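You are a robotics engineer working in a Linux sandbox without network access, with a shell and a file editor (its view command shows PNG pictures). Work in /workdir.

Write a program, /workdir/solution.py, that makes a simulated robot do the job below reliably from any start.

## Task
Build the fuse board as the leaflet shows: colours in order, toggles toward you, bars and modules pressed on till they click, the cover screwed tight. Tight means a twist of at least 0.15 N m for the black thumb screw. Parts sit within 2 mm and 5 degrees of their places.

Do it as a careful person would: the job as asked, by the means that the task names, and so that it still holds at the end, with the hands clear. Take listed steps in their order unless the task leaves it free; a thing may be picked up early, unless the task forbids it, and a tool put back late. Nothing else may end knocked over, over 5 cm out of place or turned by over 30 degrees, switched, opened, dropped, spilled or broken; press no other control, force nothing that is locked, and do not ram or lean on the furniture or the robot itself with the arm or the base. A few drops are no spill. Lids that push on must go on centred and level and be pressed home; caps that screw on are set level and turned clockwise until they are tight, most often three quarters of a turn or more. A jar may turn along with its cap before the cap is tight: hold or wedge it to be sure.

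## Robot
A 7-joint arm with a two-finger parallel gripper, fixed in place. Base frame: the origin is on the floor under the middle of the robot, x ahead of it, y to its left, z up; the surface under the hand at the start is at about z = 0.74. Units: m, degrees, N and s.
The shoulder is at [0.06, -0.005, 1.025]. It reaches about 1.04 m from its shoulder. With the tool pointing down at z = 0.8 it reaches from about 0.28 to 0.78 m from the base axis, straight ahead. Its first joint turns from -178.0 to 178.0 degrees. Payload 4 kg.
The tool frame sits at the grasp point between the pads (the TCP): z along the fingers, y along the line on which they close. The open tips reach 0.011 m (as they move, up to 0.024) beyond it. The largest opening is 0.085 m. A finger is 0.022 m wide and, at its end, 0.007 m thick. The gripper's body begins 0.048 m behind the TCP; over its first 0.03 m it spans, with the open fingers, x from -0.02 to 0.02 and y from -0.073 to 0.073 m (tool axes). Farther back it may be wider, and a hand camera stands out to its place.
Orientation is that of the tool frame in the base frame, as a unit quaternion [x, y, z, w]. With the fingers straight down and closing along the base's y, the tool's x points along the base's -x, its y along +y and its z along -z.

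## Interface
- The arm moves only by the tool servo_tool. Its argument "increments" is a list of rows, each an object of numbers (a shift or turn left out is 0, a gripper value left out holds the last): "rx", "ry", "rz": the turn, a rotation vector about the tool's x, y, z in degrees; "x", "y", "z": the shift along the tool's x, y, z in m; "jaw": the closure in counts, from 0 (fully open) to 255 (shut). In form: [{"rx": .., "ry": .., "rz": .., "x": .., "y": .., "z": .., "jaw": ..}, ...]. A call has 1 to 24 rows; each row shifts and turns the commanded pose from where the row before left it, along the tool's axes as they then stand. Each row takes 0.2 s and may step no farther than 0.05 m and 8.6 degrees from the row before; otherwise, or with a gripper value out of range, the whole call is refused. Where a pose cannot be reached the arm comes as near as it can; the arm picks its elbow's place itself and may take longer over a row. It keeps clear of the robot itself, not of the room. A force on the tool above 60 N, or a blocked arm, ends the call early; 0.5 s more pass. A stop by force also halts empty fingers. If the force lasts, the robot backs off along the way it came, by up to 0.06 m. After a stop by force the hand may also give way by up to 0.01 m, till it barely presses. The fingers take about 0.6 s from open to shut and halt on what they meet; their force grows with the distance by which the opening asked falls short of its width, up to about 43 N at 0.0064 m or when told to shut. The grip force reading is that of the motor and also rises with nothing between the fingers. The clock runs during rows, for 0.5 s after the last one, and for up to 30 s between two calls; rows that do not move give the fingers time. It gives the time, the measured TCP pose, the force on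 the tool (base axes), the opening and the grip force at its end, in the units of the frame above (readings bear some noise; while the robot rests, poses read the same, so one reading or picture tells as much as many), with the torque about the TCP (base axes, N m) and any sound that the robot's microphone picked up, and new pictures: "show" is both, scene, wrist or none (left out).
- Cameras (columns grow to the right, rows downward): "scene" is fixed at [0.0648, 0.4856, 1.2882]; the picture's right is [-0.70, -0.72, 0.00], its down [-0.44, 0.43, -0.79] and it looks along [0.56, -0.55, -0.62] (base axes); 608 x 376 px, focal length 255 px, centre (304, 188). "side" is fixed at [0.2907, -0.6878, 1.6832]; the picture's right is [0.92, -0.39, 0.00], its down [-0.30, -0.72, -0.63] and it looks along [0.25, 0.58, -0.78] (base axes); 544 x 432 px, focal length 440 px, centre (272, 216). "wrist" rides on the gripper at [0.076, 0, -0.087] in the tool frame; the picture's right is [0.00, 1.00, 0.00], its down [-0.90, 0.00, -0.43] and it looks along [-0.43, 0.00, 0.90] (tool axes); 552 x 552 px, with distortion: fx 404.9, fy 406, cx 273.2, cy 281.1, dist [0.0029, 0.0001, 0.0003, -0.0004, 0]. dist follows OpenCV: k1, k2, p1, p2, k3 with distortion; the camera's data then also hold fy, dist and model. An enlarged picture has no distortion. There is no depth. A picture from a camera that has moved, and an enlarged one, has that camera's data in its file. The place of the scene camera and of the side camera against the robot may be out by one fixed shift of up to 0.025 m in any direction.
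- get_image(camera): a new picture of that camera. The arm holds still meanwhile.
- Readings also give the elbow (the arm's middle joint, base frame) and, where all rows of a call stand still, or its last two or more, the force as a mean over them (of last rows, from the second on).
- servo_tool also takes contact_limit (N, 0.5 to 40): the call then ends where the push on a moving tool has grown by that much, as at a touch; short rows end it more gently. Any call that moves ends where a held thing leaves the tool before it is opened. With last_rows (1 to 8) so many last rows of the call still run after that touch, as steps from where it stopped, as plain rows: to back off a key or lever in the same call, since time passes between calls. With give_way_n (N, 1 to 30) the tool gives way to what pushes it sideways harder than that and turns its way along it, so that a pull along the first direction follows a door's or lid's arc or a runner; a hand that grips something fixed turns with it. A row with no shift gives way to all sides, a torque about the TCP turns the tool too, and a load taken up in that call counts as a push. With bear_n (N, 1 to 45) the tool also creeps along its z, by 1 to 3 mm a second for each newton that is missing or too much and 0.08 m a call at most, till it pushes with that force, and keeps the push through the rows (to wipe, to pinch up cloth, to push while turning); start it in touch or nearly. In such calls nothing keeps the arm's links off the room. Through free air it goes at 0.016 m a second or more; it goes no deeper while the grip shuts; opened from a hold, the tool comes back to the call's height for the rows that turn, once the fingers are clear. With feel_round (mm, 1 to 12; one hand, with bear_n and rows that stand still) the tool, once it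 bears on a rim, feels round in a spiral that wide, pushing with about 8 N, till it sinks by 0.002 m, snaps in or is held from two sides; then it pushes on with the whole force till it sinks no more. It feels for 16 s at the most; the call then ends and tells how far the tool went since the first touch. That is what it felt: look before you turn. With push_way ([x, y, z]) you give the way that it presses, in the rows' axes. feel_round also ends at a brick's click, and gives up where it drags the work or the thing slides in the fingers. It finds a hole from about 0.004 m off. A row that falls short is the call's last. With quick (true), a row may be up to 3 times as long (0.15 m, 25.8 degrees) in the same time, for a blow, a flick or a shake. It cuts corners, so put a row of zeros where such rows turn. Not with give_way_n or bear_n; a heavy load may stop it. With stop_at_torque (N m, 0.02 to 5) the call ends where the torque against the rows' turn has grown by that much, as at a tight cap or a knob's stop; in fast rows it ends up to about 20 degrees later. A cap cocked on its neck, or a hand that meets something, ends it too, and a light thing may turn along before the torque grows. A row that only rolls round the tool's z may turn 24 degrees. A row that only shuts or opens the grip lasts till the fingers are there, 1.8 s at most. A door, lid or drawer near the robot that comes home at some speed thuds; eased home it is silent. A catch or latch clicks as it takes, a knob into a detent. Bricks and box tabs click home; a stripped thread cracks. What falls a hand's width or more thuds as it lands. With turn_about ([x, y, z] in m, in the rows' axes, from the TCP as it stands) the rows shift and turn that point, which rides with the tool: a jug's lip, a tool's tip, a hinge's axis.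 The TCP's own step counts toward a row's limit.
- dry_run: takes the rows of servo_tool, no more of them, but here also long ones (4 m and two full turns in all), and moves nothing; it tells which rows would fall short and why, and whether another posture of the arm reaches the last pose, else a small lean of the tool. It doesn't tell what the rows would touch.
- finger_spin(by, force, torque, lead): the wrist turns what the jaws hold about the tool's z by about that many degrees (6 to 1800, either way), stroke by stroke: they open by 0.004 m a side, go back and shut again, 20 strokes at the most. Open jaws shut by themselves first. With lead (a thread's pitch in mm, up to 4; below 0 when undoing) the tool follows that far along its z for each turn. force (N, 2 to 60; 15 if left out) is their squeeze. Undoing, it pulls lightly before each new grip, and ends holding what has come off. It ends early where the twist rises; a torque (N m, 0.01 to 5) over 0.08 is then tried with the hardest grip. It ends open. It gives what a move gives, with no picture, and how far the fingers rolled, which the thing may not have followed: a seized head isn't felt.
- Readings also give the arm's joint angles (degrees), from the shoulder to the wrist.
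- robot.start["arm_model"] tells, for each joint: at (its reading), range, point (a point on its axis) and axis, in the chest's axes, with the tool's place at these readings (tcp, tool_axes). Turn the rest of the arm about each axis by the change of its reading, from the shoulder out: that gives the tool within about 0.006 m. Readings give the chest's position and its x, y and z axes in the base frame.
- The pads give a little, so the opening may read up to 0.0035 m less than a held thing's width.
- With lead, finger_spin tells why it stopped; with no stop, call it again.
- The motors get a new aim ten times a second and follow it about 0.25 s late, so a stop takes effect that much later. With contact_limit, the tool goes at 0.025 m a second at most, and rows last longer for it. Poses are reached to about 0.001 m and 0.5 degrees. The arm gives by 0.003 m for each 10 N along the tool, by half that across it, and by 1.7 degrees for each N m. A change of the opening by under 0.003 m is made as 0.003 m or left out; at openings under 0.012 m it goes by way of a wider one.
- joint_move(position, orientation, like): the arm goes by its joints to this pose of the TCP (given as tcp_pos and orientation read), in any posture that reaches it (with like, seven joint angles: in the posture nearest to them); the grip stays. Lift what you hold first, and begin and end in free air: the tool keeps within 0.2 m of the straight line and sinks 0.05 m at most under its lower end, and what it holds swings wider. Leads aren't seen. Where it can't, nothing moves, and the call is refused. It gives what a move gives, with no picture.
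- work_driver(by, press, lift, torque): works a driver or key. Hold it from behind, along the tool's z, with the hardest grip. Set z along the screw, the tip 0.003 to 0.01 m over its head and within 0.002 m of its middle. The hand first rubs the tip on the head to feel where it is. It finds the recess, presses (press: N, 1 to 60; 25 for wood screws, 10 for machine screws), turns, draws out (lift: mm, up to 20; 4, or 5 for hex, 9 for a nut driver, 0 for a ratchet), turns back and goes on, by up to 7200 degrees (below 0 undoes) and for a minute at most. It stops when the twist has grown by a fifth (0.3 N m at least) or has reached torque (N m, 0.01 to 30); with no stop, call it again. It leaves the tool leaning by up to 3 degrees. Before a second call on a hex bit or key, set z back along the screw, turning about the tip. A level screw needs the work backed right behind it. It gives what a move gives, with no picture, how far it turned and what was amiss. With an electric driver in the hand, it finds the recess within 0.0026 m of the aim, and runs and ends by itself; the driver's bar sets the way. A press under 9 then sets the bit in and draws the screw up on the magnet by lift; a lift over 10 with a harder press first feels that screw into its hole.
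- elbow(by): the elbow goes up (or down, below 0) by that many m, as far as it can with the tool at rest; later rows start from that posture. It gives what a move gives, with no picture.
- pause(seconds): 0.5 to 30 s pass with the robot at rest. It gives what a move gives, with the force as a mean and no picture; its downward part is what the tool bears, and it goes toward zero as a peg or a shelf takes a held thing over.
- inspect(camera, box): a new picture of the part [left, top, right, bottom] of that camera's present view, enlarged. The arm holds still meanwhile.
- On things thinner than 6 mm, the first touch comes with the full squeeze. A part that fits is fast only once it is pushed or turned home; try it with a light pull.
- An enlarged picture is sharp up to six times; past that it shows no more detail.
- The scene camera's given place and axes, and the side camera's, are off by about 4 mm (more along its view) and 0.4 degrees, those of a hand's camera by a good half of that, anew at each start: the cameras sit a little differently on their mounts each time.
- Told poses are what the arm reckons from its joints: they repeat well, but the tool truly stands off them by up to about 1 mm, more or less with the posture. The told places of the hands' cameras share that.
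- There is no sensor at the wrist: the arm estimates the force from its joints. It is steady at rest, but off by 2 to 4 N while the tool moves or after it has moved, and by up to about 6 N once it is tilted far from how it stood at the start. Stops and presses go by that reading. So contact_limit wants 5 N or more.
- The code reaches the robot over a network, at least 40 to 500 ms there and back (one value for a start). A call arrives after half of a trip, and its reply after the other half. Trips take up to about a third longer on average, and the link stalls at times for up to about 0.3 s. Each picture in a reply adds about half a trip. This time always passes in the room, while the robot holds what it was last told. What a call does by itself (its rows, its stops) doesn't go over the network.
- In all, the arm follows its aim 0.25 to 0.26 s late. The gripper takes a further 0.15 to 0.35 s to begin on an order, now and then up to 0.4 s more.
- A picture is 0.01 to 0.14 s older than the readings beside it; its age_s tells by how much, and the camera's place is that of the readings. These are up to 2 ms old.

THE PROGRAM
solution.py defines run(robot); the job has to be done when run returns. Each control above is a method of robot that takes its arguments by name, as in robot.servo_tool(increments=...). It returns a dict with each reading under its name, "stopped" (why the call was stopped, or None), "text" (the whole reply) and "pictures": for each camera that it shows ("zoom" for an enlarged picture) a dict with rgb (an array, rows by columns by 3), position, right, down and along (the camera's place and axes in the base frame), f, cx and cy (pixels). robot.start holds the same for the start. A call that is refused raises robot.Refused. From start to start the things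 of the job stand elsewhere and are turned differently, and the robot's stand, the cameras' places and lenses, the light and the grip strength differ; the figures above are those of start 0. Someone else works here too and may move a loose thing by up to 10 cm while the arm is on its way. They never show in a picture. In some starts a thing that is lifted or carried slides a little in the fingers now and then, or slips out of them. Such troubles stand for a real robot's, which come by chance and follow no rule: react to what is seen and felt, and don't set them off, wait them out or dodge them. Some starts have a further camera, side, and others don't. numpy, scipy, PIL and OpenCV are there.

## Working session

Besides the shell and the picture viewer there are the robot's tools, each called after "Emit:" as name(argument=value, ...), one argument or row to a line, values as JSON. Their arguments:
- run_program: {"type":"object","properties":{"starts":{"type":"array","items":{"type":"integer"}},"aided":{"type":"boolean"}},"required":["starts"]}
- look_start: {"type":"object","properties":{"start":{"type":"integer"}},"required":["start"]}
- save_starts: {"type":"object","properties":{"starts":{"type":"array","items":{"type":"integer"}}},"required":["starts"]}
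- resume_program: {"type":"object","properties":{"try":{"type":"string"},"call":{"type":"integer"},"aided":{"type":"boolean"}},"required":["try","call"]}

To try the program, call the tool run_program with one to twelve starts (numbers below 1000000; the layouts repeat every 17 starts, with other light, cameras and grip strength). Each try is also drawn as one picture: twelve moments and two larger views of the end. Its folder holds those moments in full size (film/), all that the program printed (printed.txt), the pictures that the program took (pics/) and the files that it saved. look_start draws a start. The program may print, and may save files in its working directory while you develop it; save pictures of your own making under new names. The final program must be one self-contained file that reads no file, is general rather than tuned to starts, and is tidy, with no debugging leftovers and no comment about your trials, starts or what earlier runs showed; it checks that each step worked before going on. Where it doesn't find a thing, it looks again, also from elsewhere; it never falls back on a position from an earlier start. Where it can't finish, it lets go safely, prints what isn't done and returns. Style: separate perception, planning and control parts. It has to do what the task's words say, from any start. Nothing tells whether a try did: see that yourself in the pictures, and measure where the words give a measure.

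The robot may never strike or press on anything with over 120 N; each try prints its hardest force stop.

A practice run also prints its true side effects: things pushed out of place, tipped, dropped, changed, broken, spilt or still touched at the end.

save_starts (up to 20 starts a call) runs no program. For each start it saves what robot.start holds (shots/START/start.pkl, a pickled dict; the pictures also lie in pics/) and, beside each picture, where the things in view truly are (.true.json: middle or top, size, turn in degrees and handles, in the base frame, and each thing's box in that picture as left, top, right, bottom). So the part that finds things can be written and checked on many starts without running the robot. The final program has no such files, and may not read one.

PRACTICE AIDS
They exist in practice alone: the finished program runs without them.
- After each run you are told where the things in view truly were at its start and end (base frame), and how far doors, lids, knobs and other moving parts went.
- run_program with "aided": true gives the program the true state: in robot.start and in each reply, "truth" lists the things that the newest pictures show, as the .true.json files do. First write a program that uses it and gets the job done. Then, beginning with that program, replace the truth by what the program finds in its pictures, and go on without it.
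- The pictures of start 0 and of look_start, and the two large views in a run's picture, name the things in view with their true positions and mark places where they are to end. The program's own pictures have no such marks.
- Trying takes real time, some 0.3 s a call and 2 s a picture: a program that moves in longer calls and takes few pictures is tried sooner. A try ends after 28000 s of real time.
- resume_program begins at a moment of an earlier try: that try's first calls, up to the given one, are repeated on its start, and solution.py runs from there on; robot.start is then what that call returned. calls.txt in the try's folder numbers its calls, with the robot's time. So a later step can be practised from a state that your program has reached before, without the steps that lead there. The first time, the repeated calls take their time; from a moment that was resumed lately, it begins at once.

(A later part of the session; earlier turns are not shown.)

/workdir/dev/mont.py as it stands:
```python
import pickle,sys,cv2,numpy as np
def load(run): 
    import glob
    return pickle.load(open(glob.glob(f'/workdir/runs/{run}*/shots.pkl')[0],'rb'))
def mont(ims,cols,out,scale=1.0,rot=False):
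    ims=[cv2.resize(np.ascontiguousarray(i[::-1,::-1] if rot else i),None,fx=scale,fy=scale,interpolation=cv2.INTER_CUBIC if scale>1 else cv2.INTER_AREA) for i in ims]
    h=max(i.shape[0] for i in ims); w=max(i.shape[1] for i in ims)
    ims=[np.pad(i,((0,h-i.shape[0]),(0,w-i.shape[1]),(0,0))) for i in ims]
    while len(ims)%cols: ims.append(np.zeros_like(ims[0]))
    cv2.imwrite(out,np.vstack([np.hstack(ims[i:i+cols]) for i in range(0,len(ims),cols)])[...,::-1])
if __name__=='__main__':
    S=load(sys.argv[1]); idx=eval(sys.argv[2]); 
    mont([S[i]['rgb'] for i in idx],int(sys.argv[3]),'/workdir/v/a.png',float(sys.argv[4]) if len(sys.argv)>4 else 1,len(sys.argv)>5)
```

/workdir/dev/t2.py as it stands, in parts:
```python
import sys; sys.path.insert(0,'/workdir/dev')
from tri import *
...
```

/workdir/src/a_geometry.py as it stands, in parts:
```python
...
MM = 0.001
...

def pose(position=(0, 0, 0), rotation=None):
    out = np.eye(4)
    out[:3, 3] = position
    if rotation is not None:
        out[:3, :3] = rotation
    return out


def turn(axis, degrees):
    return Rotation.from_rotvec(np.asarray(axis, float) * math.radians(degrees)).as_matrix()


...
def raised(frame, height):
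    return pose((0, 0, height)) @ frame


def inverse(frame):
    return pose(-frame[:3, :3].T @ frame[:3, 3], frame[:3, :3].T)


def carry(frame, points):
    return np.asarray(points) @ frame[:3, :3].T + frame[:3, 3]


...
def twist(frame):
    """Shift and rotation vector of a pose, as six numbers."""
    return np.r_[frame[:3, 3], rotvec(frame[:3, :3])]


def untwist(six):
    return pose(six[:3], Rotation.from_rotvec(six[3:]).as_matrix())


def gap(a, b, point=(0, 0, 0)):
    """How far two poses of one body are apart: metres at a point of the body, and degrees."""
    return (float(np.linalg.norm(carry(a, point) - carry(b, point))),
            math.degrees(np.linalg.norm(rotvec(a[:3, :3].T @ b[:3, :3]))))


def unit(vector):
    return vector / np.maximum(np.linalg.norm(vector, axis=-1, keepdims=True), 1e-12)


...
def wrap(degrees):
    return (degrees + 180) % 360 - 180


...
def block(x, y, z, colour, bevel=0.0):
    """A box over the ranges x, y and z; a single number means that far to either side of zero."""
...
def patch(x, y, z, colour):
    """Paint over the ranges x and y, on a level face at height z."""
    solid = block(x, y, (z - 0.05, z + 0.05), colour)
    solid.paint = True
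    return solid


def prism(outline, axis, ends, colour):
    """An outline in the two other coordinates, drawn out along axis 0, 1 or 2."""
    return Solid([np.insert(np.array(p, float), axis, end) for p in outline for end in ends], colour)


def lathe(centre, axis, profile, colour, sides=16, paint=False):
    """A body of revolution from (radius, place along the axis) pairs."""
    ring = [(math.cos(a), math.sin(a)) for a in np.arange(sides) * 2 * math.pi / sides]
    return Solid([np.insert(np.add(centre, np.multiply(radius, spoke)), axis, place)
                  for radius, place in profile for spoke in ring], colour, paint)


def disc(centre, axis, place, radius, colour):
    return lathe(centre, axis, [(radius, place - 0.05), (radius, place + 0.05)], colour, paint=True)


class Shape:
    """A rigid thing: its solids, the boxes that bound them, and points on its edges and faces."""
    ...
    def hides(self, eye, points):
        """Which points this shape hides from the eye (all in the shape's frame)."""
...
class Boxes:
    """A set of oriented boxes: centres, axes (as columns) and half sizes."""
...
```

```bash
cd /workdir; cat > dev/mfit.py <<'EOF'
import sys; sys.path.insert(0,'/workdir/dev')
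exec(open('/workdir/src/a_geometry.py').read())
from mont import load,mont
from scipy.optimize import least_squares
np.set_printoptions(precision=2,suppress=True,linewidth=160)
class V:
    def __init__(s,p):
        s.rgb=p['rgb']; s.img=cv2.GaussianBlur(p['rgb'].astype(np.float32),(0,0),0.7)
        r,d,a=p['right'],p['down'],p['along']; U,_,W=np.linalg.svd(np.c_[r,d,a])
        s.told=pose(p['position'],U@W); s.f=np.array([p['f'],p.get('fy',p['f'])]); s.c=np.array([p['cx'],p['cy']])-0.5
        s.frame=s.told.copy(); s.p=p
    def proj(s,P,frame=None):
        q=carry(inverse(s.frame if frame is None else frame),P); return q[:,:2]/q[:,2:]*s.f+s.c
def visible(v,sh,T,occ=()):
    eye=carry(inverse(T),v.frame[:3,3]); P=sh.edge_points
    fac=np.einsum('nki,ni->nk',sh.edge_normals,unit(eye-P))
    ok=np.where(sh.edge_sharp,fac.max(1)>0.05,(fac[:,0]*fac[:,1]<0))
    uv=v.proj(carry(T,P)); ok&=((uv>8)&(uv<543)).all(1)
    i=np.nonzero(ok)[0]; i=i[~sh.hides(eye,P[i])]
    for s2,T2 in occ:
        i=i[~s2.hides(carry(inverse(T2),v.frame[:3,3]),carry(inverse(T2)@T,P[i]))]
    return i
def measure(v,sh,T,i,L):
    uv=v.proj(carry(T,sh.edge_points[i])); t=v.proj(carry(T,sh.edge_points[i]+1e-4*sh.edge_along[i]))-uv; t=unit(t); n=t[:,::-1]*[1,-1]
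    s=np.arange(-L-2,L+3.)
    prof=0
    for k in (-2,-1,0,1,2):
        m=(uv[:,None]+k*t[:,None]+s[None,:,None]*n[:,None]).astype(np.float32)
        prof=prof+cv2.remap(v.img,m[...,0],m[...,1],cv2.INTER_LINEAR,borderMode=cv2.BORDER_REPLICATE)/5
    g=np.linalg.norm(prof[:,2:]-prof[:,:-2],axis=2)/2
    a,b,c=g[:,:-2],g[:,1:-1],g[:,2:]
    pk=(b>a)&(b>=c)&(b>2.5)
    pos=s[2:-2]+np.where(pk,0.5*(a-c)/np.minimum(a-2*b+c,-1e-6),0)
    w=np.where(pk,b/(b+10)*np.exp(-0.5*(pos/(0.7*L))**2),0); k=w.argmax(1); r=np.arange(len(k))
    return uv+n*pos[r,k][:,None],n,np.where(w[r,k]>0,b[r,k]/(b[r,k]+6),0)
def draw(v,items,sc=2,occ=()):
    im=cv2.resize(v.rgb,None,fx=sc,fy=sc,interpolation=cv2.INTER_CUBIC)
    im=(255*(im/255.)**0.75).astype(np.uint8)
    for sh,T in items:
        i=visible(v,sh,T,occ)
        for u in (v.proj(carry(T,sh.edge_points[i]))+0.5)*sc-0.5: cv2.circle(im,tuple((u*16).round().astype(int)),14,(255,0,255),-1,cv2.LINE_AA,4)
    return im
def fit(build,par,free,groups,spacing=1.5*MM,Ls=(14,8,5,3,3),he=None,fit_he=False,vshift=0.7*MM,verbose=True):
    """groups: list of [T, [views], occ]"""
    par=dict(par); he=np.zeros(6) if he is None else he.copy()
    allv=[]
    for g in groups:
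        for v in g[1]:
            if v not in allv: allv.append(v)
    vs=np.zeros((len(allv),6))
    def fr(v,he,vs): return untwist(vs[allv.index(v)]*[1,1,1,0,0,0])@v.told@untwist(he)@untwist(vs[allv.index(v)]*[0,0,0,1,1,1])
    for L in Ls:
        sol=build(par); sh=Shape(sol,spacing)
        def pts(sol):
            C=[s.corners for s in sol]; off=np.cumsum([0]+[len(c) for c in C]); C=np.vstack(C)
            i=off[sh.edge_owner]+sh.edge_source[:,0].astype(int); j=off[sh.edge_owner]+sh.edge_source[:,1].astype(int)
            return C[i]+(C[j]-C[i])*sh.edge_source[:,2:]
        P0=pts(sol); fr_=free if L<=8 else []
        D=np.array([(pts(build({**par,k:par[k]+0.01}))-P0)/0.01 for k in fr_]).reshape(len(fr_),len(P0),3)
        M=[]
        for gi,g in enumerate(groups):
            for v in g[1]:
                v.frame=fr(v,he,vs); i=visible(v,sh,g[0],g[2] if len(g)>2 else ())
                if len(i): M.append((gi,v,i)+measure(v,sh,g[0],i,L))
        nf,ng=len(fr_),len(groups)
        def un(x): return x[:nf],x[nf:nf+6*ng].reshape(-1,6)*[MM,MM,MM,.01,.01,.01],he+x[nf+6*ng:nf+6*ng+6]*[MM,MM,MM,.01,.01,.01]*fit_he,vs+x[nf+6*ng+6:].reshape(-1,6)*[MM,MM,MM,.01,.01,.01]
        def res(x,pri=True):
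            dp,dT,h,w=un(x); P=P0+np.tensordot(dp,D,1); out=[]
            for gi,v,i,q,n,wt in M: out.append(((v.proj(carry(groups[gi][0]@untwist(dT[gi]),P[i]),fr(v,h,w))-q)*n).sum(1)*wt)
            return np.concatenate(out)
        def pri(x):
            dp,dT,h,w=un(x); return 3*np.r_[dp*0.3,h[:3]/0.003,h[3:]/0.005,(w[:,:3]/vshift).ravel(),(w[:,3:]/0.001).ravel(),dT.ravel()]
        x=np.zeros(nf+6*ng+6+6*len(allv)); I=np.eye(len(x))*1e-3
        r0=res(x); J=np.array([(res(e)-r0)/1e-3 for e in I]).T; p0=pri(x); Jp=np.array([(pri(e)-p0)/1e-3 for e in I]).T
        for it in range(15):
            r=r0+J@x; w=1/(1+(r/max(0.6,L/6))**2)**2
            x=-np.linalg.solve(J.T@(J*w[:,None])+Jp.T@Jp+1e-6*np.eye(len(x)),J.T@(w*r0)+Jp.T@p0)
        r=res(x); dp,dT,he,vs=un(x)
        for k,d in zip(fr_,dp): par[k]+=d
        for g,d in zip(groups,dT): g[0]=g[0]@untwist(d)
    for v in allv: v.frame=fr(v,he,vs)
    if verbose:
        print('med res',np.median(abs(r[r!=0])).round(2),'n',len(r),'he',he[:3]*1000,np.degrees(he[3:]),'vs',abs(vs[:,:3]).max(0)*1000)
        print({k:round(float(par[k]),2) for k in free})
        for g in groups: print(' pose',g[0][:3,3]*1000,Rotation.from_matrix(g[0][:3,:3]).as_euler('ZYX',degrees=True))
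    return par,he
class P(dict):
    __getattr__=dict.__getitem__
EOF
cat > dev/m_case.py <<'EOF'
from mfit import *
par=dict(bx=146,by=96,bz=20,fz=23,ox=137,oy=84,ix=134,iy=81,wz=54,nz=32,nw=11,n1=30.2,n2=90.6,bc=56.4,bl=44.5,bw=6.7,byy=50.3,bz2=33,hx=32.3,hr=3,ry=-21,rw=17.5,ri=12.5,rz=30.5,s0=110.5,s1=116,sw=22,sz=47,px=122,pr=6,pz=88,pi=4,ph=2.7,lx=56.4,ly=34.3,lw=5.5,pitch=18.36,t0=-63.5,t1=-76.5)
def build(p):
    p=P(p); S=[block(p.bx,p.by,(0,p.bz),'wood',1.0),block(p.ox,p.oy,(p.bz,p.fz),'white'),block(p.ox,(-p.oy,-p.iy),(p.fz,p.wz),'white'),block(p.ix,(p.iy,p.oy),(p.fz,p.nz),'white')]
    xs=[-p.ix,-p.n2-p.nw,-p.n2+p.nw,-p.n1-p.nw,-p.n1+p.nw,p.n1-p.nw,p.n1+p.nw,p.n2-p.nw,p.n2+p.nw,p.ix]
    for k in range(5): S.append(block(xs[2*k:2*k+2],(p.iy,p.oy),(p.nz,p.wz),'white'))
    for s in (-1,1):
        S+=[block((s*p.ix,s*p.ox),(-p.iy,p.oy),(p.fz,p.wz),'white'),block((s*p.bc-p.bl,s*p.bc+p.bl),(p.byy-p.bw,p.byy+p.bw),(p.fz,p.bz2),'white')]
        S+=[disc((s*p.bc+k*p.hx,p.byy),2,p.bz2,p.hr,'black') for k in (-1,1)]
        S+=[block(p.s0,(p.ry+s*p.ri,p.ry+s*p.rw),(p.rz-1,p.rz),'white'),prism([(s*p.s0,p.fz),(s*p.s1,p.fz),(s*p.s1,p.sz-2),(s*(p.s1-2),p.sz),(s*(p.s0+2),p.sz),(s*p.s0,p.sz-2)],1,(p.ry-p.sw,p.ry+p.sw),'black')]
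        S+=[lathe((s*p.px,p.ry),2,[(p.pr,p.fz),(p.pr,p.pz)],'white',24),disc((s*p.px,p.ry),2,p.pz,p.pi,'wood'),disc((s*p.px,p.ry),2,p.pz+.05,p.ph,'black')]
        S.append(patch((s*p.lx-p.lw,s*p.lx+p.lw),(p.ly-p.lw,p.ly+p.lw),p.fz,'blue'))
    for k in (-6,-4,-2,-1,0,1,2,3,4,5,6): S.append(patch((k*p.pitch-.35,k*p.pitch+.35),(p.t1,p.t0),p.fz,'black'))
    return S
if __name__=='__main__':
    S=load('004'); vs=[V(S[i]) for i in (14,15,16,17,18,19,21,22,23,24,25,26)]
    g=[[pose((0.655,-0.07,0.74),turn(Z,-90)),vs]]
    he=np.array([0.0036,0,0,0,0,0])
    par,he=fit(build,par,[k for k in par if k not in('bx','by')],g,2.5*MM,he=he,fit_he=True,vshift=0.2*MM,Ls=(14,10,8,5,3,3))
    sh=Shape(build(par),2.5*MM)
    mont([draw(vs[k],[(sh,g[0][0])],1) for k in (5,4,1,11,10,6)],3,'/workdir/v/a.png',1,True)
EOF
cd dev; time python3 m_case.py
```

```text
med res 0.18 n 7027 he [ 0.06 -0.64 -3.46] [ 0.07  0.05 -0.19] vs [0.01 0.04 0.02]
{'bz': 20.74, 'fz': 24.26, 'ox': 136.64, 'oy': 83.77, 'ix': 135.22, 'iy': 80.71, 'wz': 54.97, 'nz': 33.05, 'nw': 11.19, 'n1': 30.43, 'n2': 90.53, 'bc': 56.93, 'bl': 44.4, 'bw': 7.18, 'byy': 51.38, 'bz2': 33.67, 'hx': 32.53, 'hr': 3.3, 'ry': -20.77, 'rw': 17.58, 'ri': 12.89, 'rz': 31.43, 's0': 110.05, 's1': 115.77, 'sw': 22.41, 'sz': 46.31, 'px': 121.66, 'pr': 5.74, 'pz': 89.88, 'pi': 3.31, 'ph': 3.3, 'lx': 56.88, 'ly': 35.04, 'lw': 5.57, 'pitch': 18.26, 't0': -63.42, 't1': -76.63}
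 pose [653.82 -73.3  740.2 ] [-89.74  -0.09  -0.16]
real	0m4.382s
user	0m6.469s
sys	0m0.191s
```

View /workdir/v/a.png

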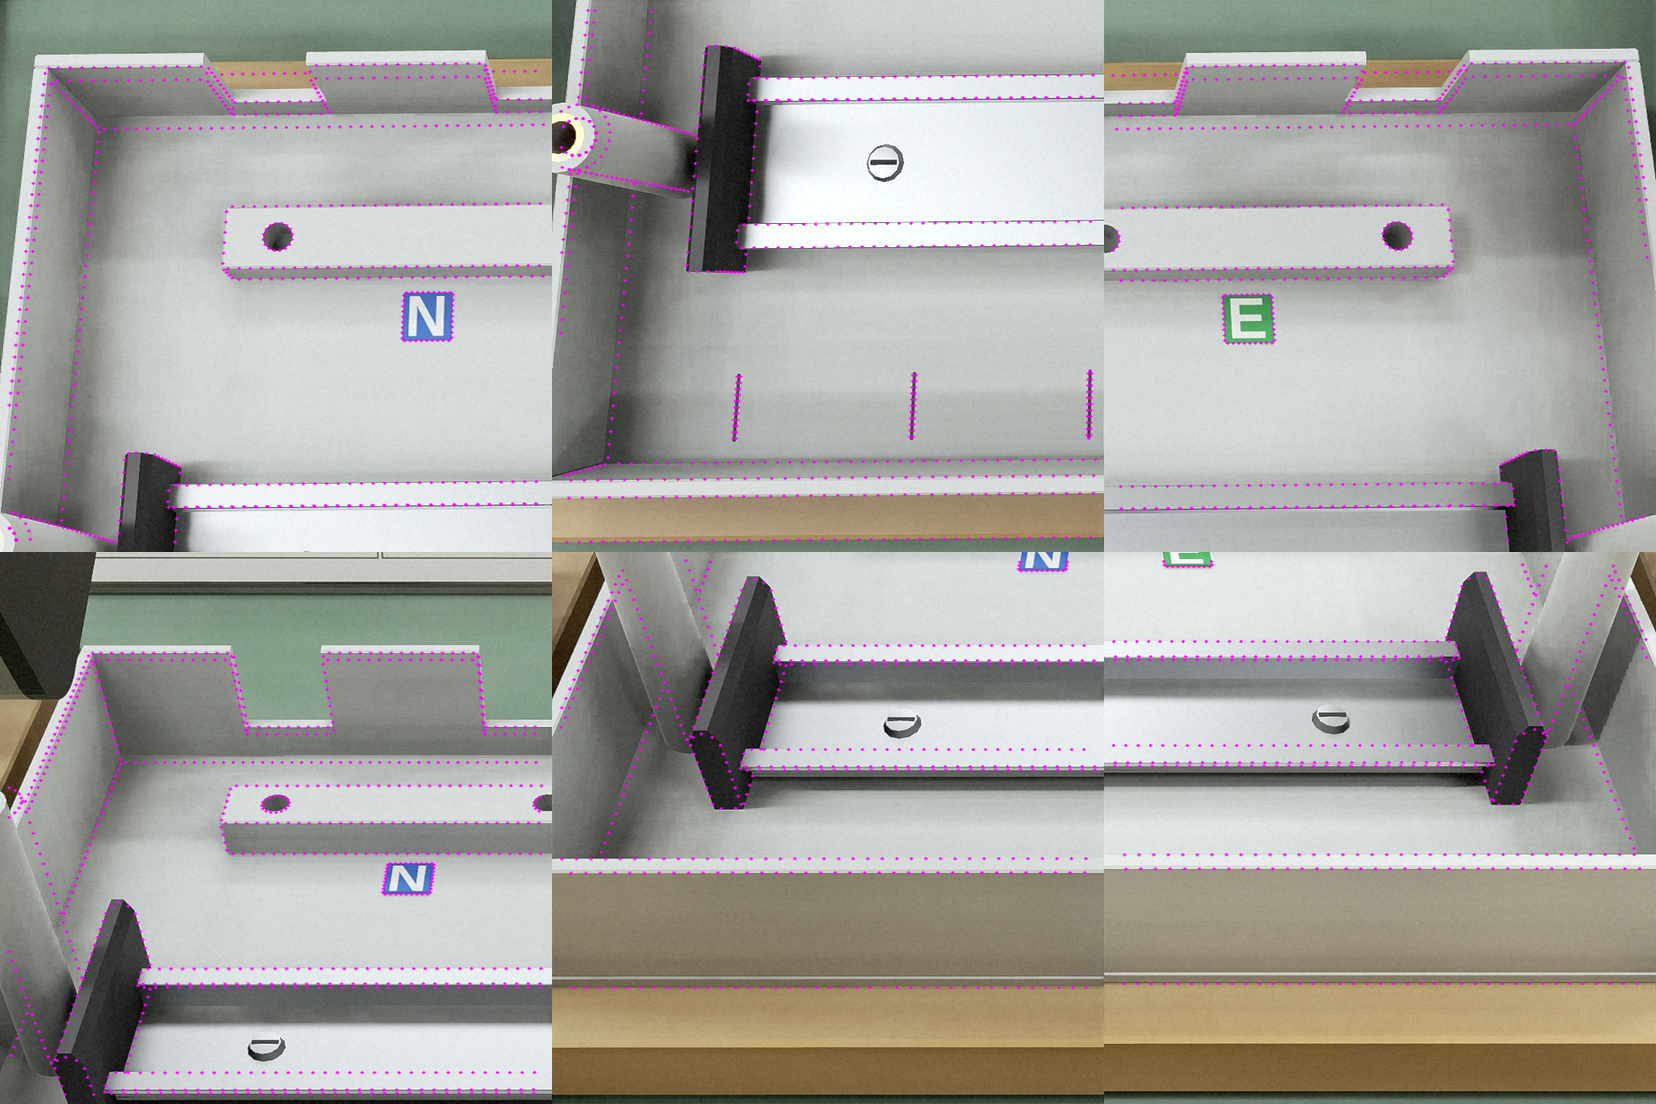

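```bash
cd /workdir; cat > src/c_arm.py <<'EOF'


# ======================================================================================
# The robot's own body: gripper outline and arm kinematics
# ======================================================================================

FULL_OPENING = 85.3 * MM
PAD_HALF_WIDTH = 11 * MM
PAD_LENGTH = 37.5 * MM


def tip_reach(opening):
    """How far the finger tips stand out beyond the TCP at this opening."""
    return math.sqrt((57.5 * MM) ** 2 - (opening / 2 - 5.7 * MM) ** 2) - 33.1 * MM


def finger_boxes(opening):
    """Both fingers with their links, in the tool frame."""
    face, tip = opening / 2 / MM, tip_reach(opening) / MM
    rows = []
    for side in (-1, 1):
        rows += [((0, side * (face + 4), tip - 19), 0, (11, 4, 19)),
                 ((0, side * (face + 10.5), tip - 22), 0, (7.5, 3, 19)),
                 ((0, side * (face + 16.6), tip - 29), side * 20.5, (9, 6, 24)),
                 ((0, side * (face + 16), tip - 49), 0, (17, 16, 10)),
                 ((0, side * (face + 77) / 2, (tip - 150) / 2), 0, (20, (71 - face) / 2, (tip + 38) / 2))]
    return boxes_from(rows)


def boxes_from(rows):
    return Boxes(np.array([r[0] for r in rows], float) * MM, np.array([turn(X, r[1]) for r in rows]),
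                 np.array([r[2] for r in rows], float) * MM)


PALM_BOXES = boxes_from([((0, 0, -74), 0, (20, 45, 26)),
                         ((0, 0, -120), 0, (39, 40, 24)),
                         ((-45, 0, -103), 0, (11, 18, 20)),
                         ((80, 0, -97), 0, (20, 22, 20)),
                         ((50, 0, -115), 0, (16, 12, 12)),
                         ((55, 0, -150), 0, (23, 46, 14)),
                         ((0, 0, -205), 0, (46, 46, 62)),
                         ((0, 0, -310), 0, (62, 62, 52))])


def hand_boxes(opening):
    return finger_boxes(opening) + PALM_BOXES


class Arm:
    """Closed-form kinematics of the arm, near enough to judge reach and to choose a posture."""

    SWIVELS = np.radians(np.arange(-60, 61, 10))

    def __init__(self, start):
        model = start["arm_model"]
        points = np.array(model["point"]) + start["chest position"]
        self.shoulder = points[1]
        self.upper = np.linalg.norm(points[3] - points[1])
        self.fore = np.linalg.norm(points[5] - points[3])
        self.hand = np.linalg.norm(np.array(model["tcp"]) - model["point"][5])
        self.limits = np.array(model["range"])
        chain = np.eye(3)
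        for angle, axis in zip(model["at"], (Z, Y, -Z, Y, -Z, Y, -Z)):
            chain = chain @ turn(axis, angle)
        self.flange = chain.T @ np.array(model["tool_axes"]).T

    def postures(self, frames):
        """For each tool pose, the best joint angles and their strain; the strain is inf out of reach."""
        frames = np.asarray(frames).reshape(-1, 4, 4)
        wrist = frames[:, :3, 3] - self.hand * frames[:, :3, 2] - self.shoulder
        span = np.linalg.norm(wrist, axis=1)
        spare = self.upper + self.fore - span
        line = unit(wrist)
        across = unit(np.cross(Z, line))
        along = np.minimum((self.upper ** 2 - self.fore ** 2 + span ** 2) / (2 * span), self.upper)
        out = np.sqrt(self.upper ** 2 - along ** 2)
        elbow = (along[:, None] * line)[:, None] + out[:, None, None] * (
            np.cos(self.SWIVELS)[:, None] * np.cross(line, across)[:, None]
            + np.sin(self.SWIVELS)[:, None] * across[:, None])
        q1, q2, first = self._swing(unit(elbow))
        q3, q4, second = self._swing(np.einsum("fsji,fsj->fsi", first, unit(wrist[:, None] - elbow)))
        rest = (first @ second).swapaxes(-1, -2) @ (frames[:, None, :3, :3] @ self.flange.T)
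        q5, q6, third = self._swing(rest[..., 2])
        roll = third.swapaxes(-1, -2) @ rest
        q7 = np.arctan2(roll[..., 1, 0], roll[..., 0, 0])
        joints = np.degrees(np.stack([q1, q2, -q3, q4, -q5, q6, -q7], -1))
        flipped = wrap(joints * (1, 1, 1, 1, 1, -1, 1) + (0, 0, 0, 0, 180, 0, 180))
        joints = np.concatenate([joints, flipped], 1)
        room = np.minimum(joints - self.limits[:, 0], self.limits[:, 1] - joints)
        strain = ((np.maximum(1 - room / (30, 20, 30, 15, 35, 15, 45), 0) ** 2).sum(-1) * 2
                  + np.tile(self.SWIVELS ** 2, 2) * 0.6 + (joints[..., 5] < 0) * 0.4
                  + (np.maximum(1 - abs(joints[..., 5]) / 15, 0)) * 0.5
                  + (np.maximum(1 - spare / 0.04, 0) ** 2)[:, None])
        strain[(room < (6, 6, 6, 3, 10, 4, 10)).any(-1) | (spare < 0.006)[:, None]] = np.inf
        best = strain.argmin(1)
        rows = np.arange(len(frames))
        return joints[rows, best], strain[rows, best]

    def strain(self, frames):
        return self.postures(frames)[1]

    @staticmethod
    def _swing(direction):
        """The turns about z and then y that take z onto the direction, and their rotation."""
        about_z = np.arctan2(direction[..., 1], direction[..., 0])
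        about_y = np.arccos(np.clip(direction[..., 2], -1, 1))
        side = np.stack([-np.sin(about_z), np.cos(about_z), 0 * about_z], -1)
        return about_z, about_y, np.stack([np.cross(side, direction), side, direction], -1)
EOF
cat > dev/base2.py <<'EOF'

import pickle,time
DOWN=np.diag([-1.,1,-1])
class Dev:
    def __init__(s,robot):
        s.robot=robot; s.r=robot.start; s.shots=[]; s.arm=Arm(robot.start); s.aim=s.T
        p=robot.start['pictures']['wrist']; s.mount=inverse(s.T)@pose(p['position'],np.c_[p['right'],p['down'],p['along']]); s.cam=p
    @property
    def T(s): return pose(s.r['tcp_pos'],Rotation.from_quat(s.r['orientation']).as_matrix())
    def jm(s,T):
        q,c=s.arm.postures(T)
        try: s.r=s.robot.joint_move(position=T[:3,3].tolist(),orientation=Rotation.from_matrix(T[:3,:3]).as_quat().tolist(),like=q[0].tolist())
        except s.robot.Refused as e: print('REFUSED',e,q,c); return False
        s.aim=T.copy(); print('jm',s.r['time'],np.round(q[0]),s.r['joint angles'],round(c[0],2),np.round(gap(T,s.T),4),s.r['stopped']); return True
    def move(s,T,step=0.04,astep=8,jaw=None,still=0,**kw):
        d=twist(inverse(s.aim)@T); n=int(max(1,np.ceil(np.linalg.norm(d[:3])/step),np.ceil(np.degrees(np.linalg.norm(d[3:]))/astep)))
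        rows=[]
        for i in range(n):
            v=untwist(d*i/n)[:3,:3].T@d[:3]/n; w=np.degrees(d[3:])/n
            rows.append(dict(zip(('x','y','z','rx','ry','rz'),map(float,np.r_[v,w]))))
            if jaw is not None: rows[-1]['jaw']=jaw
        rows+=[{}]*still
        for i in range(0,len(rows),24):
            s.r=s.robot.servo_tool(increments=rows[i:i+24],**kw)
            if s.r['stopped']: break
        s.aim=s.T if s.r['stopped'] else T.copy()
        s.pr('mv',T)
    def pr(s,tag,T=None):
        r=s.r; print(tag,r['time'],np.round(s.T[:3,3]*1000,1),'' if T is None else np.round((s.T-T)[:3,3]*1000,1),'F',r['wrist_force'],'M',r['moment'],'w',r['gripper_width'],r['grip_force'],r['stopped'] or '',{k:v for k,v in r.items() if k not in KN})
    def jaw(s,j):
        s.r=s.robot.servo_tool(increments=[{'jaw':j}]); s.pr('jaw')
    def look(s,target,dist,az,el,rolls=(0,90,-90,180,45,-45,135,-135)):
        C=[]
        for roll in rolls:
            R=turn(Z,az)@turn(Y,-el)@np.c_[Y,X,-Z]@turn(Z,roll)
            C.append(pose(np.array(target)-dist*R[:,2],R)@inverse(s.mount))
        c=s.arm.strain(C)+np.array([max(0,0.87-T[2,3])*100 for T in C])
        if c.min()>6: print('cannot',target,az,el); return False
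        T=C[int(c.argmin())]
        if min(T[2,3],s.T[2,3])<0.93 and np.linalg.norm(T[:3,3]-s.T[:3,3])>0.01:
            if s.T[2,3]<0.93: s.move(raised(s.aim,0.93-s.T[2,3]))
            if not s.jm(raised(T,max(0,0.93-T[2,3]))): return False
            s.move(T); return True
        return s.jm(T)
    def zoom(s,name,target=None,mag=2,c=None):
        if c is None:
            if target is None: c=(276,276)
            else: q=carry(inverse(s.T@s.mount),target); c=(s.cam['cx']+s.cam['f']*q[0]/q[2],s.cam['cy']+s.cam['f']*q[1]/q[2])
        h=276/mag; cx=min(max(c[0],h),552-h); cy=min(max(c[1],h),552-h)
        r=s.robot.inspect(camera='wrist',box=[int(cx-h),int(cy-h),int(cx+h),int(cy+h)])
        pic=r['pictures']['zoom']; pic.update(tool=s.T,name=name,width=s.r['gripper_width']); s.shots.append(pic); return pic
    def save(s): pickle.dump(s.shots,open('shots.pkl','wb'))
KN={'stopped','text','time','tcp_pos','orientation','wrist_force','moment','gripper_width','grip_force','joint angles','elbow','chest position','chest axes','pictures',"joints allow a turn about the tool's z of",'truth'}
EOF
cat > dev/e1.py <<'EOF'
def run(robot):
    d=Dev(robot)
    print(d.mount.round(4), d.cam['f'],d.cam['cx'],d.cam['cy'],d.cam['dist'])
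    def views(name,T,vs,mag,dist=0.28):
        for az,el in vs:
            if d.look(T,dist,az,el): d.zoom(name,T,mag=mag)
    d.jm(pose((0.40,-0.1,0.93),turn(Z,90)@DOWN))
    for j,m in ((0,1.3),(120,2),(200,3),(255,3)):
        d.jaw(j); d.zoom('fing',c=(273,400),mag=m)
    d.jaw(0)
    s0=abs(robot.start['tcp_pos'][0]-0.3985)<0.002; s4=abs(robot.start['tcp_pos'][0]-0.5018)<0.002
    if s0:
        views('case',[0.655,-0.07,0.77],[(0,0),(0,35),(60,30),(-60,30),(90,45),(-90,45),(0,55)],1.3,0.3)
        for y in (-0.08,0.08): views('case2',[0.655,-0.07+y,0.77],[(0,10),(70,40),(-70,40)],1.5,0.22)
        views('cover',[0.736,-0.386,0.78],[(-25,25),(0,45),(-80,45),(-45,55)],1.3,0.3)
        views('coverh',[0.76,-0.386,0.79],[(-25,25),(10,50),(-70,50)],2.5,0.28)
        views('tray1',[0.68,0.24,0.76],[(20,10),(0,40),(70,40)],1.3,0.33)
        views('tray2',[0.58,-0.39,0.76],[(-30,10),(0,40),(-70,40)],1.3,0.3)
        views('purple',[0.654,0.36,0.79],[(20,10),(-40,55),(60,50)],2.5,0.26)
    elif s4:
        views('iso',[0.794,0.347,0.763],[(20,20),(-20,45),(70,45),(20,50)],2.5,0.28)
        views('blank',[0.702,0.105,0.758],[(0,5),(-60,45),(70,45)],3,0.26)
        views('purple',[0.604,0.36,0.79],[(20,5),(-50,55),(-90,40),(90,40)],2.5,0.26)
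        views('teal',[0.718,0.274,0.79],[(20,10),(-40,45),(70,45)],2.5,0.26)
    else:
        for t in robot.start['truth']:
            if 'entry' in t['name'] and t['tilt']: print(t); views('entry',t['centre'],[(0,10),(-80,50),(30,50),(-20,55)],5,0.25)
    d.save()
EOF
cat src/a_geometry.py src/c_arm.py dev/base2.py dev/e1.py > solution.py; python3 -c "
import json
for s in range(17):
  for t in json.load(open(f'shots/{s}/pics/000_side.true.json'))['things']:
    if s>=12 and (t['tilt'] or 'case' in t['name'] or 'cover' in t['name']) : print(s,t['name'],t['centre'],t['yaw'],t['tilt'])
"
```

```text
12 fuse board case [0.609, -0.144, 0.784] -5.0 0
12 white fuse board cover [0.684, -0.433, 0.776] -90.0 0
12 grey blank module [0.775, 0.166, 0.757] 0.0 92
13 fuse board case [0.524, -0.011, 0.784] -180.0 0
13 white fuse board cover [0.684, -0.333, 0.776] -90.0 0
13 teal leakage module [0.787, 0.254, 0.764] 0.0 91
13 grey blank module [0.698, 0.142, 0.756] -90.0 86
14 fuse board case [0.515, -0.16, 0.784] -90.0 0
14 white fuse board cover [0.635, -0.485, 0.776] -91.0 0
14 grey blank module [0.683, 0.292, 0.779] 102.0 12
14 grey blank module [0.734, 0.083, 0.755] 0.0 88
15 fuse board case [0.472, -0.026, 0.784] -180.0 0
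15 black cable entry [0.492, -0.177, 0.758] -111.0 25
15 black cable entry [0.518, -0.301, 0.762] -87.0 61
15 black cable entry [0.528, -0.501, 0.747] 37.0 90
15 white fuse board cover [0.64, -0.337, 0.776] -92.0 0
15 grey blank module [0.706, 0.151, 0.758] -53.0 90
16 fuse board case [0.586, -0.028, 0.784] 179.0 0
16 white fuse board cover [0.734, -0.383, 0.776] -90.0 0
16 grey blank module [0.817, 0.204, 0.758] 1.0 90
```

Emit:
run_program(
  starts=[0,4,15],
  aided=true,
)

```text
start 0: the program ran to its end; ended at 297 s after 106 calls; force stops 0; side effects: none; picture: runs/008_start0/film.png
truly, at the start (base frame, m): fuse board case middle [0.655, -0.07, 0.784], turned -90.0 degrees; black cable entry middle [0.567, -0.246, 0.762], turned -175.0 degrees; black cable entry middle [0.608, -0.347, 0.762], turned -93.0 degrees; black cable entry middle [0.604, -0.411, 0.762], turned -93.0 degrees; black cable entry middle [0.601, -0.475, 0.762], turned -93.0 degrees; white fuse board cover middle [0.736, -0.386, 0.776], turned -93.0 degrees; red isolator module middle [0.768, 0.348, 0.789], turned -90.0 degrees; teal leakage module middle [0.768, 0.274, 0.789], turned -90.0 degrees; black breaker module middle [0.654, 0.313, 0.789], turned -90.0 degrees; yellow breaker module middle [0.654, 0.172, 0.789], turned -90.0 degrees; blue breaker module middle [0.654, 0.219, 0.789], turned -90.0 degrees; orange breaker module middle [0.654, 0.125, 0.789], turned -90.0 degrees; purple breaker module middle [0.654, 0.36, 0.789], turned -90.0 degrees; green breaker module middle [0.654, 0.266, 0.789], turned -90.0 degrees; grey blank module middle [0.819, 0.19, 0.758], turned 9.0 degrees; grey blank module middle [0.768, 0.15, 0.785], turned -90.0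 degrees
truly, at the end (base frame, m): fuse board case middle [0.655, -0.07, 0.784], turned -90.0 degrees; black cable entry middle [0.567, -0.246, 0.762], turned -175.0 degrees; black cable entry middle [0.608, -0.347, 0.762], turned -93.0 degrees; black cable entry middle [0.604, -0.411, 0.762], turned -93.0 degrees; black cable entry middle [0.601, -0.475, 0.762], turned -93.0 degrees; white fuse board cover middle [0.736, -0.386, 0.776], turned -93.0 degrees; red isolator module middle [0.768, 0.348, 0.789], turned -90.0 degrees; teal leakage module middle [0.768, 0.274, 0.789], turned -90.0 degrees; black breaker module middle [0.654, 0.313, 0.789], turned -90.0 degrees; yellow breaker module middle [0.654, 0.172, 0.789], turned -90.0 degrees; blue breaker module middle [0.654, 0.219, 0.789], turned -90.0 degrees; orange breaker module middle [0.654, 0.125, 0.789], turned -90.0 degrees; purple breaker module middle [0.654, 0.36, 0.789], turned -90.0 degrees; green breaker module middle [0.654, 0.266, 0.789], turned -90.0 degrees; grey blank module middle [0.819, 0.19, 0.758], turned 9.0 degrees; grey blank module middle [0.768, 0.15, 0.785], turned -90.0 degrees
0.7  0.3] F [-1.3, 0.1, -0.1] M [-0.04, -0.27, -0.17] w 0.0847 0.1  {}
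jm 211.6 [-14.  52.  -0.  51.  22.  64. 117.] [-15.4, 52.3, -1.8, 50.9, 24.3, 64.2, 116.4] 0.0 [2.000e-04 4.568e-01] None
mv 212.4 [ 722.1 -282.3  922.7] [-0.6  0.1  0.9] F [-1.6, -0.4, -0.3] M [-0.12, -0.17, 0.03] w 0.0847 0.0  {}
mv 213.2 [ 722.8 -282.4  929.2] [ 0.1 -0.   0.1] F [-1.2, 0.3, 0.0] M [-0.1, -0.21, 0.02] w 0.0847 0.1  {}
jm 216.5 [  6.  44.  -0.  60. -28.  75. 113.] [4.3, 44.0, -2.5, 60.1, -26.1, 74.4, 112.9] 0.0 [0.0004 0.2163] None
mv 217.3 [654.9 198.9 976. ] [-0.   0.2  0.2] F [-0.6, -0.2, 0.7] M [-0.06, -0.16, -0.13] w 0.0847 0.0  {'mean force': [-0.57, -0.21, 0.73]}
jm 220.6 [  2.  24. -23. 106.  -0.  26. 121.] [1.2, 24.7, -22.4, 105.5, -2.0, 25.5, 123.5] 0.02 [0.0003 0.274 ] None
jm 233.1 [   6.   38.   -0.   72.  -15.   64. -111.] [6.8, 38.2, 1.7, 72.1, -15.4, 64.2, -109.3] 0.0 [3.000e-04 3.461e-01] None
jm 245.5 [-53.  47.   0.  60. -28.  76. 123.] [-53.9, 47.7, -1.6, 58.3, -26.6, 76.9, 121.5] 0.0 [0.0005 0.4286] None
jm 258.7 [ -48.   34.   -0.   83.  -13.   54. -125.] [-47.1, 34.4, 2.5, 82.4, -15.1, 54.3, -122.8] 0.0 [0.0003 0.2992] None
mv 259.4 [ 481.9 -389.8  924.8] [ 0.3 -0.2  0.5] F [-1.0, 0.0, 0.2] M [-0.08, -0.1, -0.22] w 0.0847 0.0  {}
mv 260.3 [ 481.6 -389.2  929.5] [0.  0.4 0. ] F [-1.6, 0.2, -0.2] M [-0.07, -0.31, -0.18] w 0.0847 0.0  {}
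jm 273.7 [-25.  33.   0.  84.  13.  52. 128.] [-27.7, 33.9, -2.7, 83.8, 14.8, 52.9, 127.5] 0.0 [0.0007 0.2163] None
mv 274.4 [ 547.2 -297.4  923.9] [ 0.5 -0.  -0.4] F [-0.7, 0.0, -0.2] M [-0.11, -0.05, -0.03] w 0.0847 0.0  {}
mv 275.3 [ 546.3 -297.   930.8] [-0.4  0.4  0.4] F [-0.6, 0.5, 0.6] M [-0.16, -0.03, -0.02] w 0.0847 0.1  {}
jm 278.3 [ 18.  48.  -0.  60. -28.  66. 105.] [17.5, 47.1, 0.5, 61.2, -29.0, 65.8, 106.0] 0.0 [0.0008 0.2068] None
mv 279.1 [640.  323.  937.3] [-0.4  0.1  0.4] F [0.3, 0.2, 0.9] M [-0.19, -0.01, 0.0] w 0.0847 0.1  {'mean force': [0.28, 0.29, 0.93]}
jm 282.9 [53. 57. -0. 43. 30. 83. 82.] [52.9, 56.2, 0.4, 44.6, 29.3, 81.9, 82.6] 0.0 [0.0007 0.2615] None
mv 283.8 [573.8 427.4 899.5] [-0.2 -0.3 -0.8] F [-1.6, 0.5, -1.3] M [-0.25, -0.14, -0.05] w 0.0847 0.1  {}
mv 284.7 [573.9 427.2 930.5] [-0.1 -0.5 -0.3] F [-1.5, 0.2, -0.5] M [-0.2, -0.25, -0.09] w 0.0847 0.1  {}
jm 295.7 [  20.   35.    0.   85.  -23.   43. -125.] [20.3, 34.6, 2.1, 86.0, -25.2, 43.1, -122.6] 0.0 [0.0007 0.3092] None
mv 296.5 [606.1 277.6 908.8] [-0.2 -0.5 -0.2] F [-1.1, -0.3, 0.7] M [0.02, -0.33, -0.04] w 0.0847 0.0  {}

start 4: the program ran to its end; ended at 147 s after 63 calls; force stops 0; side effects: none; picture: runs/008_start4/film.png
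truly, at the start (base frame, m): fuse board case middle [0.52, -0.04, 0.784], turned -3.0 degrees; black cable entry middle [0.558, -0.292, 0.762], turned -90.0 degrees; black cable entry middle [0.584, -0.21, 0.753], turned 53.0 degrees; black cable entry middle [0.517, -0.253, 0.762], turned 72.0 degrees; black cable entry middle [0.571, -0.525, 0.762], turned 28.0 degrees; white fuse board cover middle [0.688, -0.388, 0.776], turned -90.0 degrees; red isolator module middle [0.794, 0.347, 0.763], turned 0.0 degrees; teal leakage module middle [0.718, 0.274, 0.789], turned -90.0 degrees; black breaker module middle [0.604, 0.313, 0.789], turned -90.0 degrees; yellow breaker module middle [0.604, 0.172, 0.789], turned -90.0 degrees; blue breaker module middle [0.604, 0.219, 0.789], turned -90.0 degrees; orange breaker module middle [0.604, 0.125, 0.789], turned -90.0 degrees; purple breaker module middle [0.604, 0.36, 0.789], turned -90.0 degrees; green breaker module middle [0.604, 0.266, 0.789], turned -90.0 degrees; grey blank module middle [0.767, 0.217, 0.758], turned -1.0 degrees; grey blank module middle [0.702, 0.105, 0.758], turned -93.0 degrees
truly, at the end (base frame, m): fuse board case middle [0.52, -0.04, 0.784], turned -3.0 degrees; black cable entry middle [0.558, -0.292, 0.762], turned -90.0 degrees; black cable entry middle [0.584, -0.21, 0.753], turned 53.0 degrees; black cable entry middle [0.517, -0.253, 0.762], turned 72.0 degrees; black cable entry middle [0.571, -0.525, 0.762], turned 28.0 degrees; white fuse board cover middle [0.688, -0.388, 0.776], turned -90.0 degrees; red isolator module middle [0.794, 0.347, 0.763], turned 0.0 degrees; teal leakage module middle [0.718, 0.274, 0.789], turned -90.0 degrees; black breaker module middle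 [0.604, 0.313, 0.789], turned -90.0 degrees; yellow breaker module middle [0.604, 0.172, 0.789], turned -90.0 degrees; blue breaker module middle [0.604, 0.219, 0.789], turned -90.0 degrees; orange breaker module middle [0.604, 0.125, 0.789], turned -90.0 degrees; purple breaker module middle [0.604, 0.36, 0.789], turned -90.0 degrees; green breaker module middle [0.604, 0.266, 0.789], turned -90.0 degrees; grey blank module middle [0.767, 0.217, 0.758], turned -1.0 degrees; grey blank module middle [0.702, 0.105, 0.758], turned -93.0 degrees
.1  0.3] F [3.2, 2.0, 0.6] M [-0.22, 0.31, -0.13] w 0.0848 0.1  {}
mv 73.5 [660.9 177.7 929.8] [-0.4  0.1  0.1] F [2.5, 0.7, 0.2] M [-0.26, 0.28, -0.06] w 0.0848 0.2  {}
jm 83.4 [ -6.  43.  -0.  68. -21.  66. -96.] [-5.8, 43.0, 2.4, 67.7, -22.4, 66.6, -93.9] 0.0 [0.0006 0.174 ] None
mv 84.6 [672.   27.7 885.3] [-0.5  0.6 -0.1] F [1.6, -0.1, 0.2] M [-0.1, 0.16, 0.11] w 0.0848 0.2  {}
mv 85.8 [672.5  27.1 930.2] [-0.  -0.   0.1] F [3.0, 0.8, 0.0] M [-0.18, 0.34, 0.16] w 0.0848 0.1  {}
jm 96.4 [ 19.  46.  -0.  63. -28.  69. 101.] [17.7, 45.9, -2.0, 63.1, -26.1, 68.9, 101.4] 0.0 [0.0003 0.2283] None
mv 97.2 [603.5 326.4 938.5] [ 0.  -0.2  0. ] F [-1.0, 1.7, -0.8] M [-0.32, -0.15, -0.13] w 0.0848 0.0  {'mean force': [-0.95, 1.67, -0.84]}
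jm 101.1 [56. 60.  0. 36. 28. 92. 73.] [55.3, 59.5, -1.0, 37.7, 29.2, 91.5, 72.6] 0.02 [0.0004 0.1663] None
mv 102.1 [537.8 440.5 901.3] [-0.1  0.1  0.3] F [3.2, -0.8, -1.4] M [-0.08, 0.21, -0.05] w 0.0848 0.0  {}
mv 103.1 [537.9 440.6 929.3] [ 0.   0.2 -0.4] F [2.9, -0.9, -0.9] M [0.1, 0.23, -0.07] w 0.0848 0.0  {}
jm 107.5 [52. 66.  0. 23. 27. 96.  1.] [52.2, 64.7, 2.6, 25.2, 24.7, 94.9, 1.4] 0.39 [1.000e-04 3.954e-01] None
mv 108.3 [582.7 438.5 919.2] [0.  0.2 0.5] F [2.0, -0.7, 0.0] M [-0.01, 0.14, 0.01] w 0.0848 0.0  {}
mv 109.3 [582.4 438.  929.6] [-0.3 -0.3  0.1] F [2.9, -0.1, -1.8] M [-0.2, 0.28, -0.15] w 0.0848 0.0  {}
jm 115.5 [  22.   43.    0.   66.  -15.   66. -106.] [21.7, 42.8, 1.5, 66.6, -16.2, 66.2, -104.6] 0.0 [0.0005 0.2597] None
mv 116.3 [603.1 288.3 923.7] [ 0.1  0.1 -0.4] F [-0.3, 0.7, -1.3] M [-0.18, -0.11, 0.03] w 0.0848 0.1  {}
mv 117.3 [603.2 288.1 930.4] [ 0.2 -0.1 -0. ] F [1.1, 1.0, -0.2] M [-0.13, 0.07, 0.01] w 0.0848 0.1  {}
jm 128.8 [  9.  55.  -0.  46. -28.  77. 109.] [7.2, 54.5, -3.0, 46.2, -25.2, 76.1, 108.7] 0.0 [0.0006 0.316 ] None
mv 129.6 [704.8 236.2 936.7] [-0.5 -0.  -0.2] F [1.4, 0.6, -0.5] M [-0.19, 0.17, 0.04] w 0.0848 0.0  {'mean force': [1.41, 0.6, -0.49]}
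jm 133.0 [38. 54. -0. 45. 20. 78. 99.] [37.5, 53.7, 0.8, 45.7, 18.7, 76.8, 99.1] 0.0 [0.0003 0.2456] None
mv 133.8 [655.1 328.4 918.5] [0.2 0.1 1.1] F [3.3, 0.2, 0.2] M [-0.11, 0.45, -0.1] w 0.0848 0.1  {}
mv 134.8 [654.8 328.1 928.9] [-0.1 -0.2  0. ] F [2.8, 0.7, -0.9] M [-0.26, 0.32, -0.05] w 0.0848 0.1  {}
jm 146.1 [  10.   46.   -0.   62.  -19.   64. -113.] [10.4, 45.8, 2.4, 62.0, -21.0, 63.9, -110.7] 0.0 [0.0004 0.185 ] None
mv 146.9 [688.4 196.3 918.4] [-0.1  0.2  1. ] F [1.2, 0.1, 0.7] M [-0.19, 0.17, 0.06] w 0.0848 0.1  {}

start 15: the program ran to its end; ended at 127 s after 53 calls; force stops 0; side effects: none; picture: runs/008_start15/film.png
truly, at the start (base frame, m): fuse board case middle [0.472, -0.026, 0.784], turned -180.0 degrees; black cable entry middle [0.492, -0.177, 0.758], turned -111.0 degrees; black cable entry middle [0.518, -0.301, 0.762], turned -87.0 degrees; black cable entry middle [0.509, -0.365, 0.762], turned -92.0 degrees; black cable entry middle [0.528, -0.501, 0.747], turned 37.0 degrees; white fuse board cover middle [0.64, -0.337, 0.776], turned -92.0 degrees; red isolator module middle [0.706, 0.409, 0.788], turned 177.0 degrees; teal leakage module middle [0.668, 0.324, 0.789], turned -90.0 degrees; black breaker module middle [0.554, 0.363, 0.789], turned -90.0 degrees; yellow breaker module middle [0.554, 0.222, 0.789], turned -90.0 degrees; blue breaker module middle [0.554, 0.269, 0.789], turned -90.0 degrees; orange breaker module middle [0.554, 0.175, 0.789], turned -90.0 degrees; purple breaker module middle [0.554, 0.41, 0.789], turned -90.0 degrees; green breaker module middle [0.554, 0.316, 0.789], turned -90.0 degrees; grey blank module middle [0.706, 0.151, 0.758], turned -53.0 degrees; grey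 blank module middle [0.636, 0.177, 0.784], turned -178.0 degrees
truly, at the end (base frame, m): fuse board case middle [0.472, -0.026, 0.784], turned -180.0 degrees; black cable entry middle [0.492, -0.177, 0.758], turned -111.0 degrees; black cable entry middle [0.518, -0.301, 0.762], turned -87.0 degrees; black cable entry middle [0.509, -0.365, 0.762], turned -92.0 degrees; black cable entry middle [0.528, -0.501, 0.747], turned 37.0 degrees; white fuse board cover middle [0.64, -0.337, 0.776], turned -92.0 degrees; red isolator module middle [0.706, 0.409, 0.788], turned 177.0 degrees; teal leakage module middle [0.668, 0.324, 0.789], turned -90.0 degrees; black breaker module middle [0.554, 0.363, 0.789], turned -90.0 degrees; yellow breaker module middle [0.554, 0.222, 0.789], turned -90.0 degrees; blue breaker module middle [0.554, 0.269, 0.789], turned -90.0 degrees; orange breaker module middle [0.554, 0.175, 0.789], turned -90.0 degrees; purple breaker module middle [0.554, 0.41, 0.789], turned -90.0 degrees; green breaker module middle [0.554, 0.316, 0.789], turned -90.0 degrees; grey blank module middle [0.706, 0.151, 0.758], turned -53.0 degrees; grey blank module middle [0.636, 0.177, 0.784], turned -178.0 degrees
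0853 0.1  {}
mv 56.7 [ 493.5 -269.3  930.5] [-0.6  0.2  0.5] F [-2.5, 0.8, -1.8] M [-0.18, -0.48, 0.0] w 0.0853 0.1  {}
jm 67.2 [-12.  25.  -0. 103.  32.  47.  91.] [-13.8, 25.6, -2.1, 102.3, 32.8, 47.3, 90.4] 0.0 [0.0003 0.2268] None
mv 68.4 [ 503.2 -216.2  874.8] [ 0.3  0.1 -0.5] F [-0.5, 1.4, -1.7] M [-0.35, -0.3, 0.0] w 0.0853 0.1  {}
mv 70.0 [ 502.4 -216.   930.8] [-0.5  0.3  0.3] F [-0.7, -0.2, -1.2] M [-0.09, -0.26, 0.01] w 0.0853 0.2  {}
jm 79.5 [-56.  32.  -0.  91. -29.  59. -78.] [-55.1, 32.3, 2.0, 90.1, -29.7, 59.7, -77.5] 0.0 [0.0003 0.2515] None
mv 80.7 [ 443.7 -344.6  875.9] [ 0.1 -0.4  0.6] F [-1.3, 1.9, 0.8] M [-0.29, -0.17, -0.11] w 0.0853 0.0  {}
mv 82.3 [ 443.4 -344.1  928.9] [-0.2  0.1 -0.5] F [-1.4, -0.1, -0.2] M [-0.07, -0.21, -0.05] w 0.0853 0.1  {}
jm 85.5 [ -44.   13.    0.  125.  -39.   18. -121.] [-43.9, 14.0, -0.1, 123.9, -37.4, 18.5, -123.0] 0.0 [2.000e-04 2.797e-01] None
mv 86.7 [ 428.4 -268.7  867.5] [ 0.3 -0.2  0.2] F [-1.3, 1.3, -1.0] M [-0.13, -0.38, 0.02] w 0.0853 0.1  {}
{'name': 'black cable entry', 'centre': [0.528, -0.501, 0.747], 'size': [0.03, 0.014, 0.026], 'yaw': 37.0, 'tilt': 90, 'foot_top_z': [0.74, 0.754]}
mv 88.4 [ 428.3 -268.6  930. ] [ 0.2 -0.1  0.2] F [-0.2, 1.9, 0.2] M [-0.39, -0.2, -0.17] w 0.0853 0.0  {}
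jm 92.3 [-40.  36.  -0.  86.  22.  37. -67.] [-39.9, 36.2, 1.1, 84.4, 20.7, 37.1, -65.9] 0.0 [0.0006 0.1963] None
mv 93.5 [ 504.2 -469.3  884.1] [0.1 0.2 0.5] F [-0.9, 1.7, -1.0] M [-0.43, -0.25, 0.03] w 0.0853 0.1  {}
mv 95.1 [ 503.5 -469.3  928.9] [-0.6  0.2 -0.6] F [-0.5, 1.3, -2.2] M [-0.31, -0.13, 0.06] w 0.0853 0.0  {}
jm 105.3 [-34.  35.   0.  85.  25.  45. 118.] [-35.4, 35.8, -2.0, 83.6, 26.2, 46.2, 117.5] 0.0 [0.0008 0.3126] None
mv 106.6 [ 513.1 -416.1  860.5] [0.2 0.2 0.2] F [-0.5, 0.4, -1.5] M [-0.22, -0.33, -0.01] w 0.0853 0.0  {}
mv 108.2 [ 512.8 -416.7  929.8] [-0.1 -0.4  0. ] F [-0.2, 0.9, -3.0] M [-0.31, -0.26, -0.03] w 0.0853 0.0  {}
jm 119.3 [-65.  57.  -0.  40. -24.  85. -82.] [-64.8, 58.2, 1.3, 38.2, -25.6, 86.4, -82.3] 0.0 [0.0003 0.063 ] None
mv 120.4 [ 454.  -544.   860.5] [0.4 0.2 0.2] F [-1.3, 0.4, 0.5] M [0.03, -0.27, -0.08] w 0.0853 0.1  {}
mv 122.1 [ 453.7 -544.   929.5] [ 0.1  0.2 -0.3] F [-1.7, 0.8, -1.1] M [-0.05, -0.33, -0.12] w 0.0853 0.0  {}
jm 125.6 [ -61.   31.   -0.   95.  -33.   36. -115.] [-59.5, 31.6, 1.6, 93.9, -34.2, 36.0, -114.8] 0.0 [0.0009 0.2339] None
mv 126.7 [ 437.8 -468.8  852. ] [-0.3 -0.3 -0.3] F [0.0, 1.5, 0.6] M [-0.14, -0.03, -0.17] w 0.0853 0.0  {}
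```

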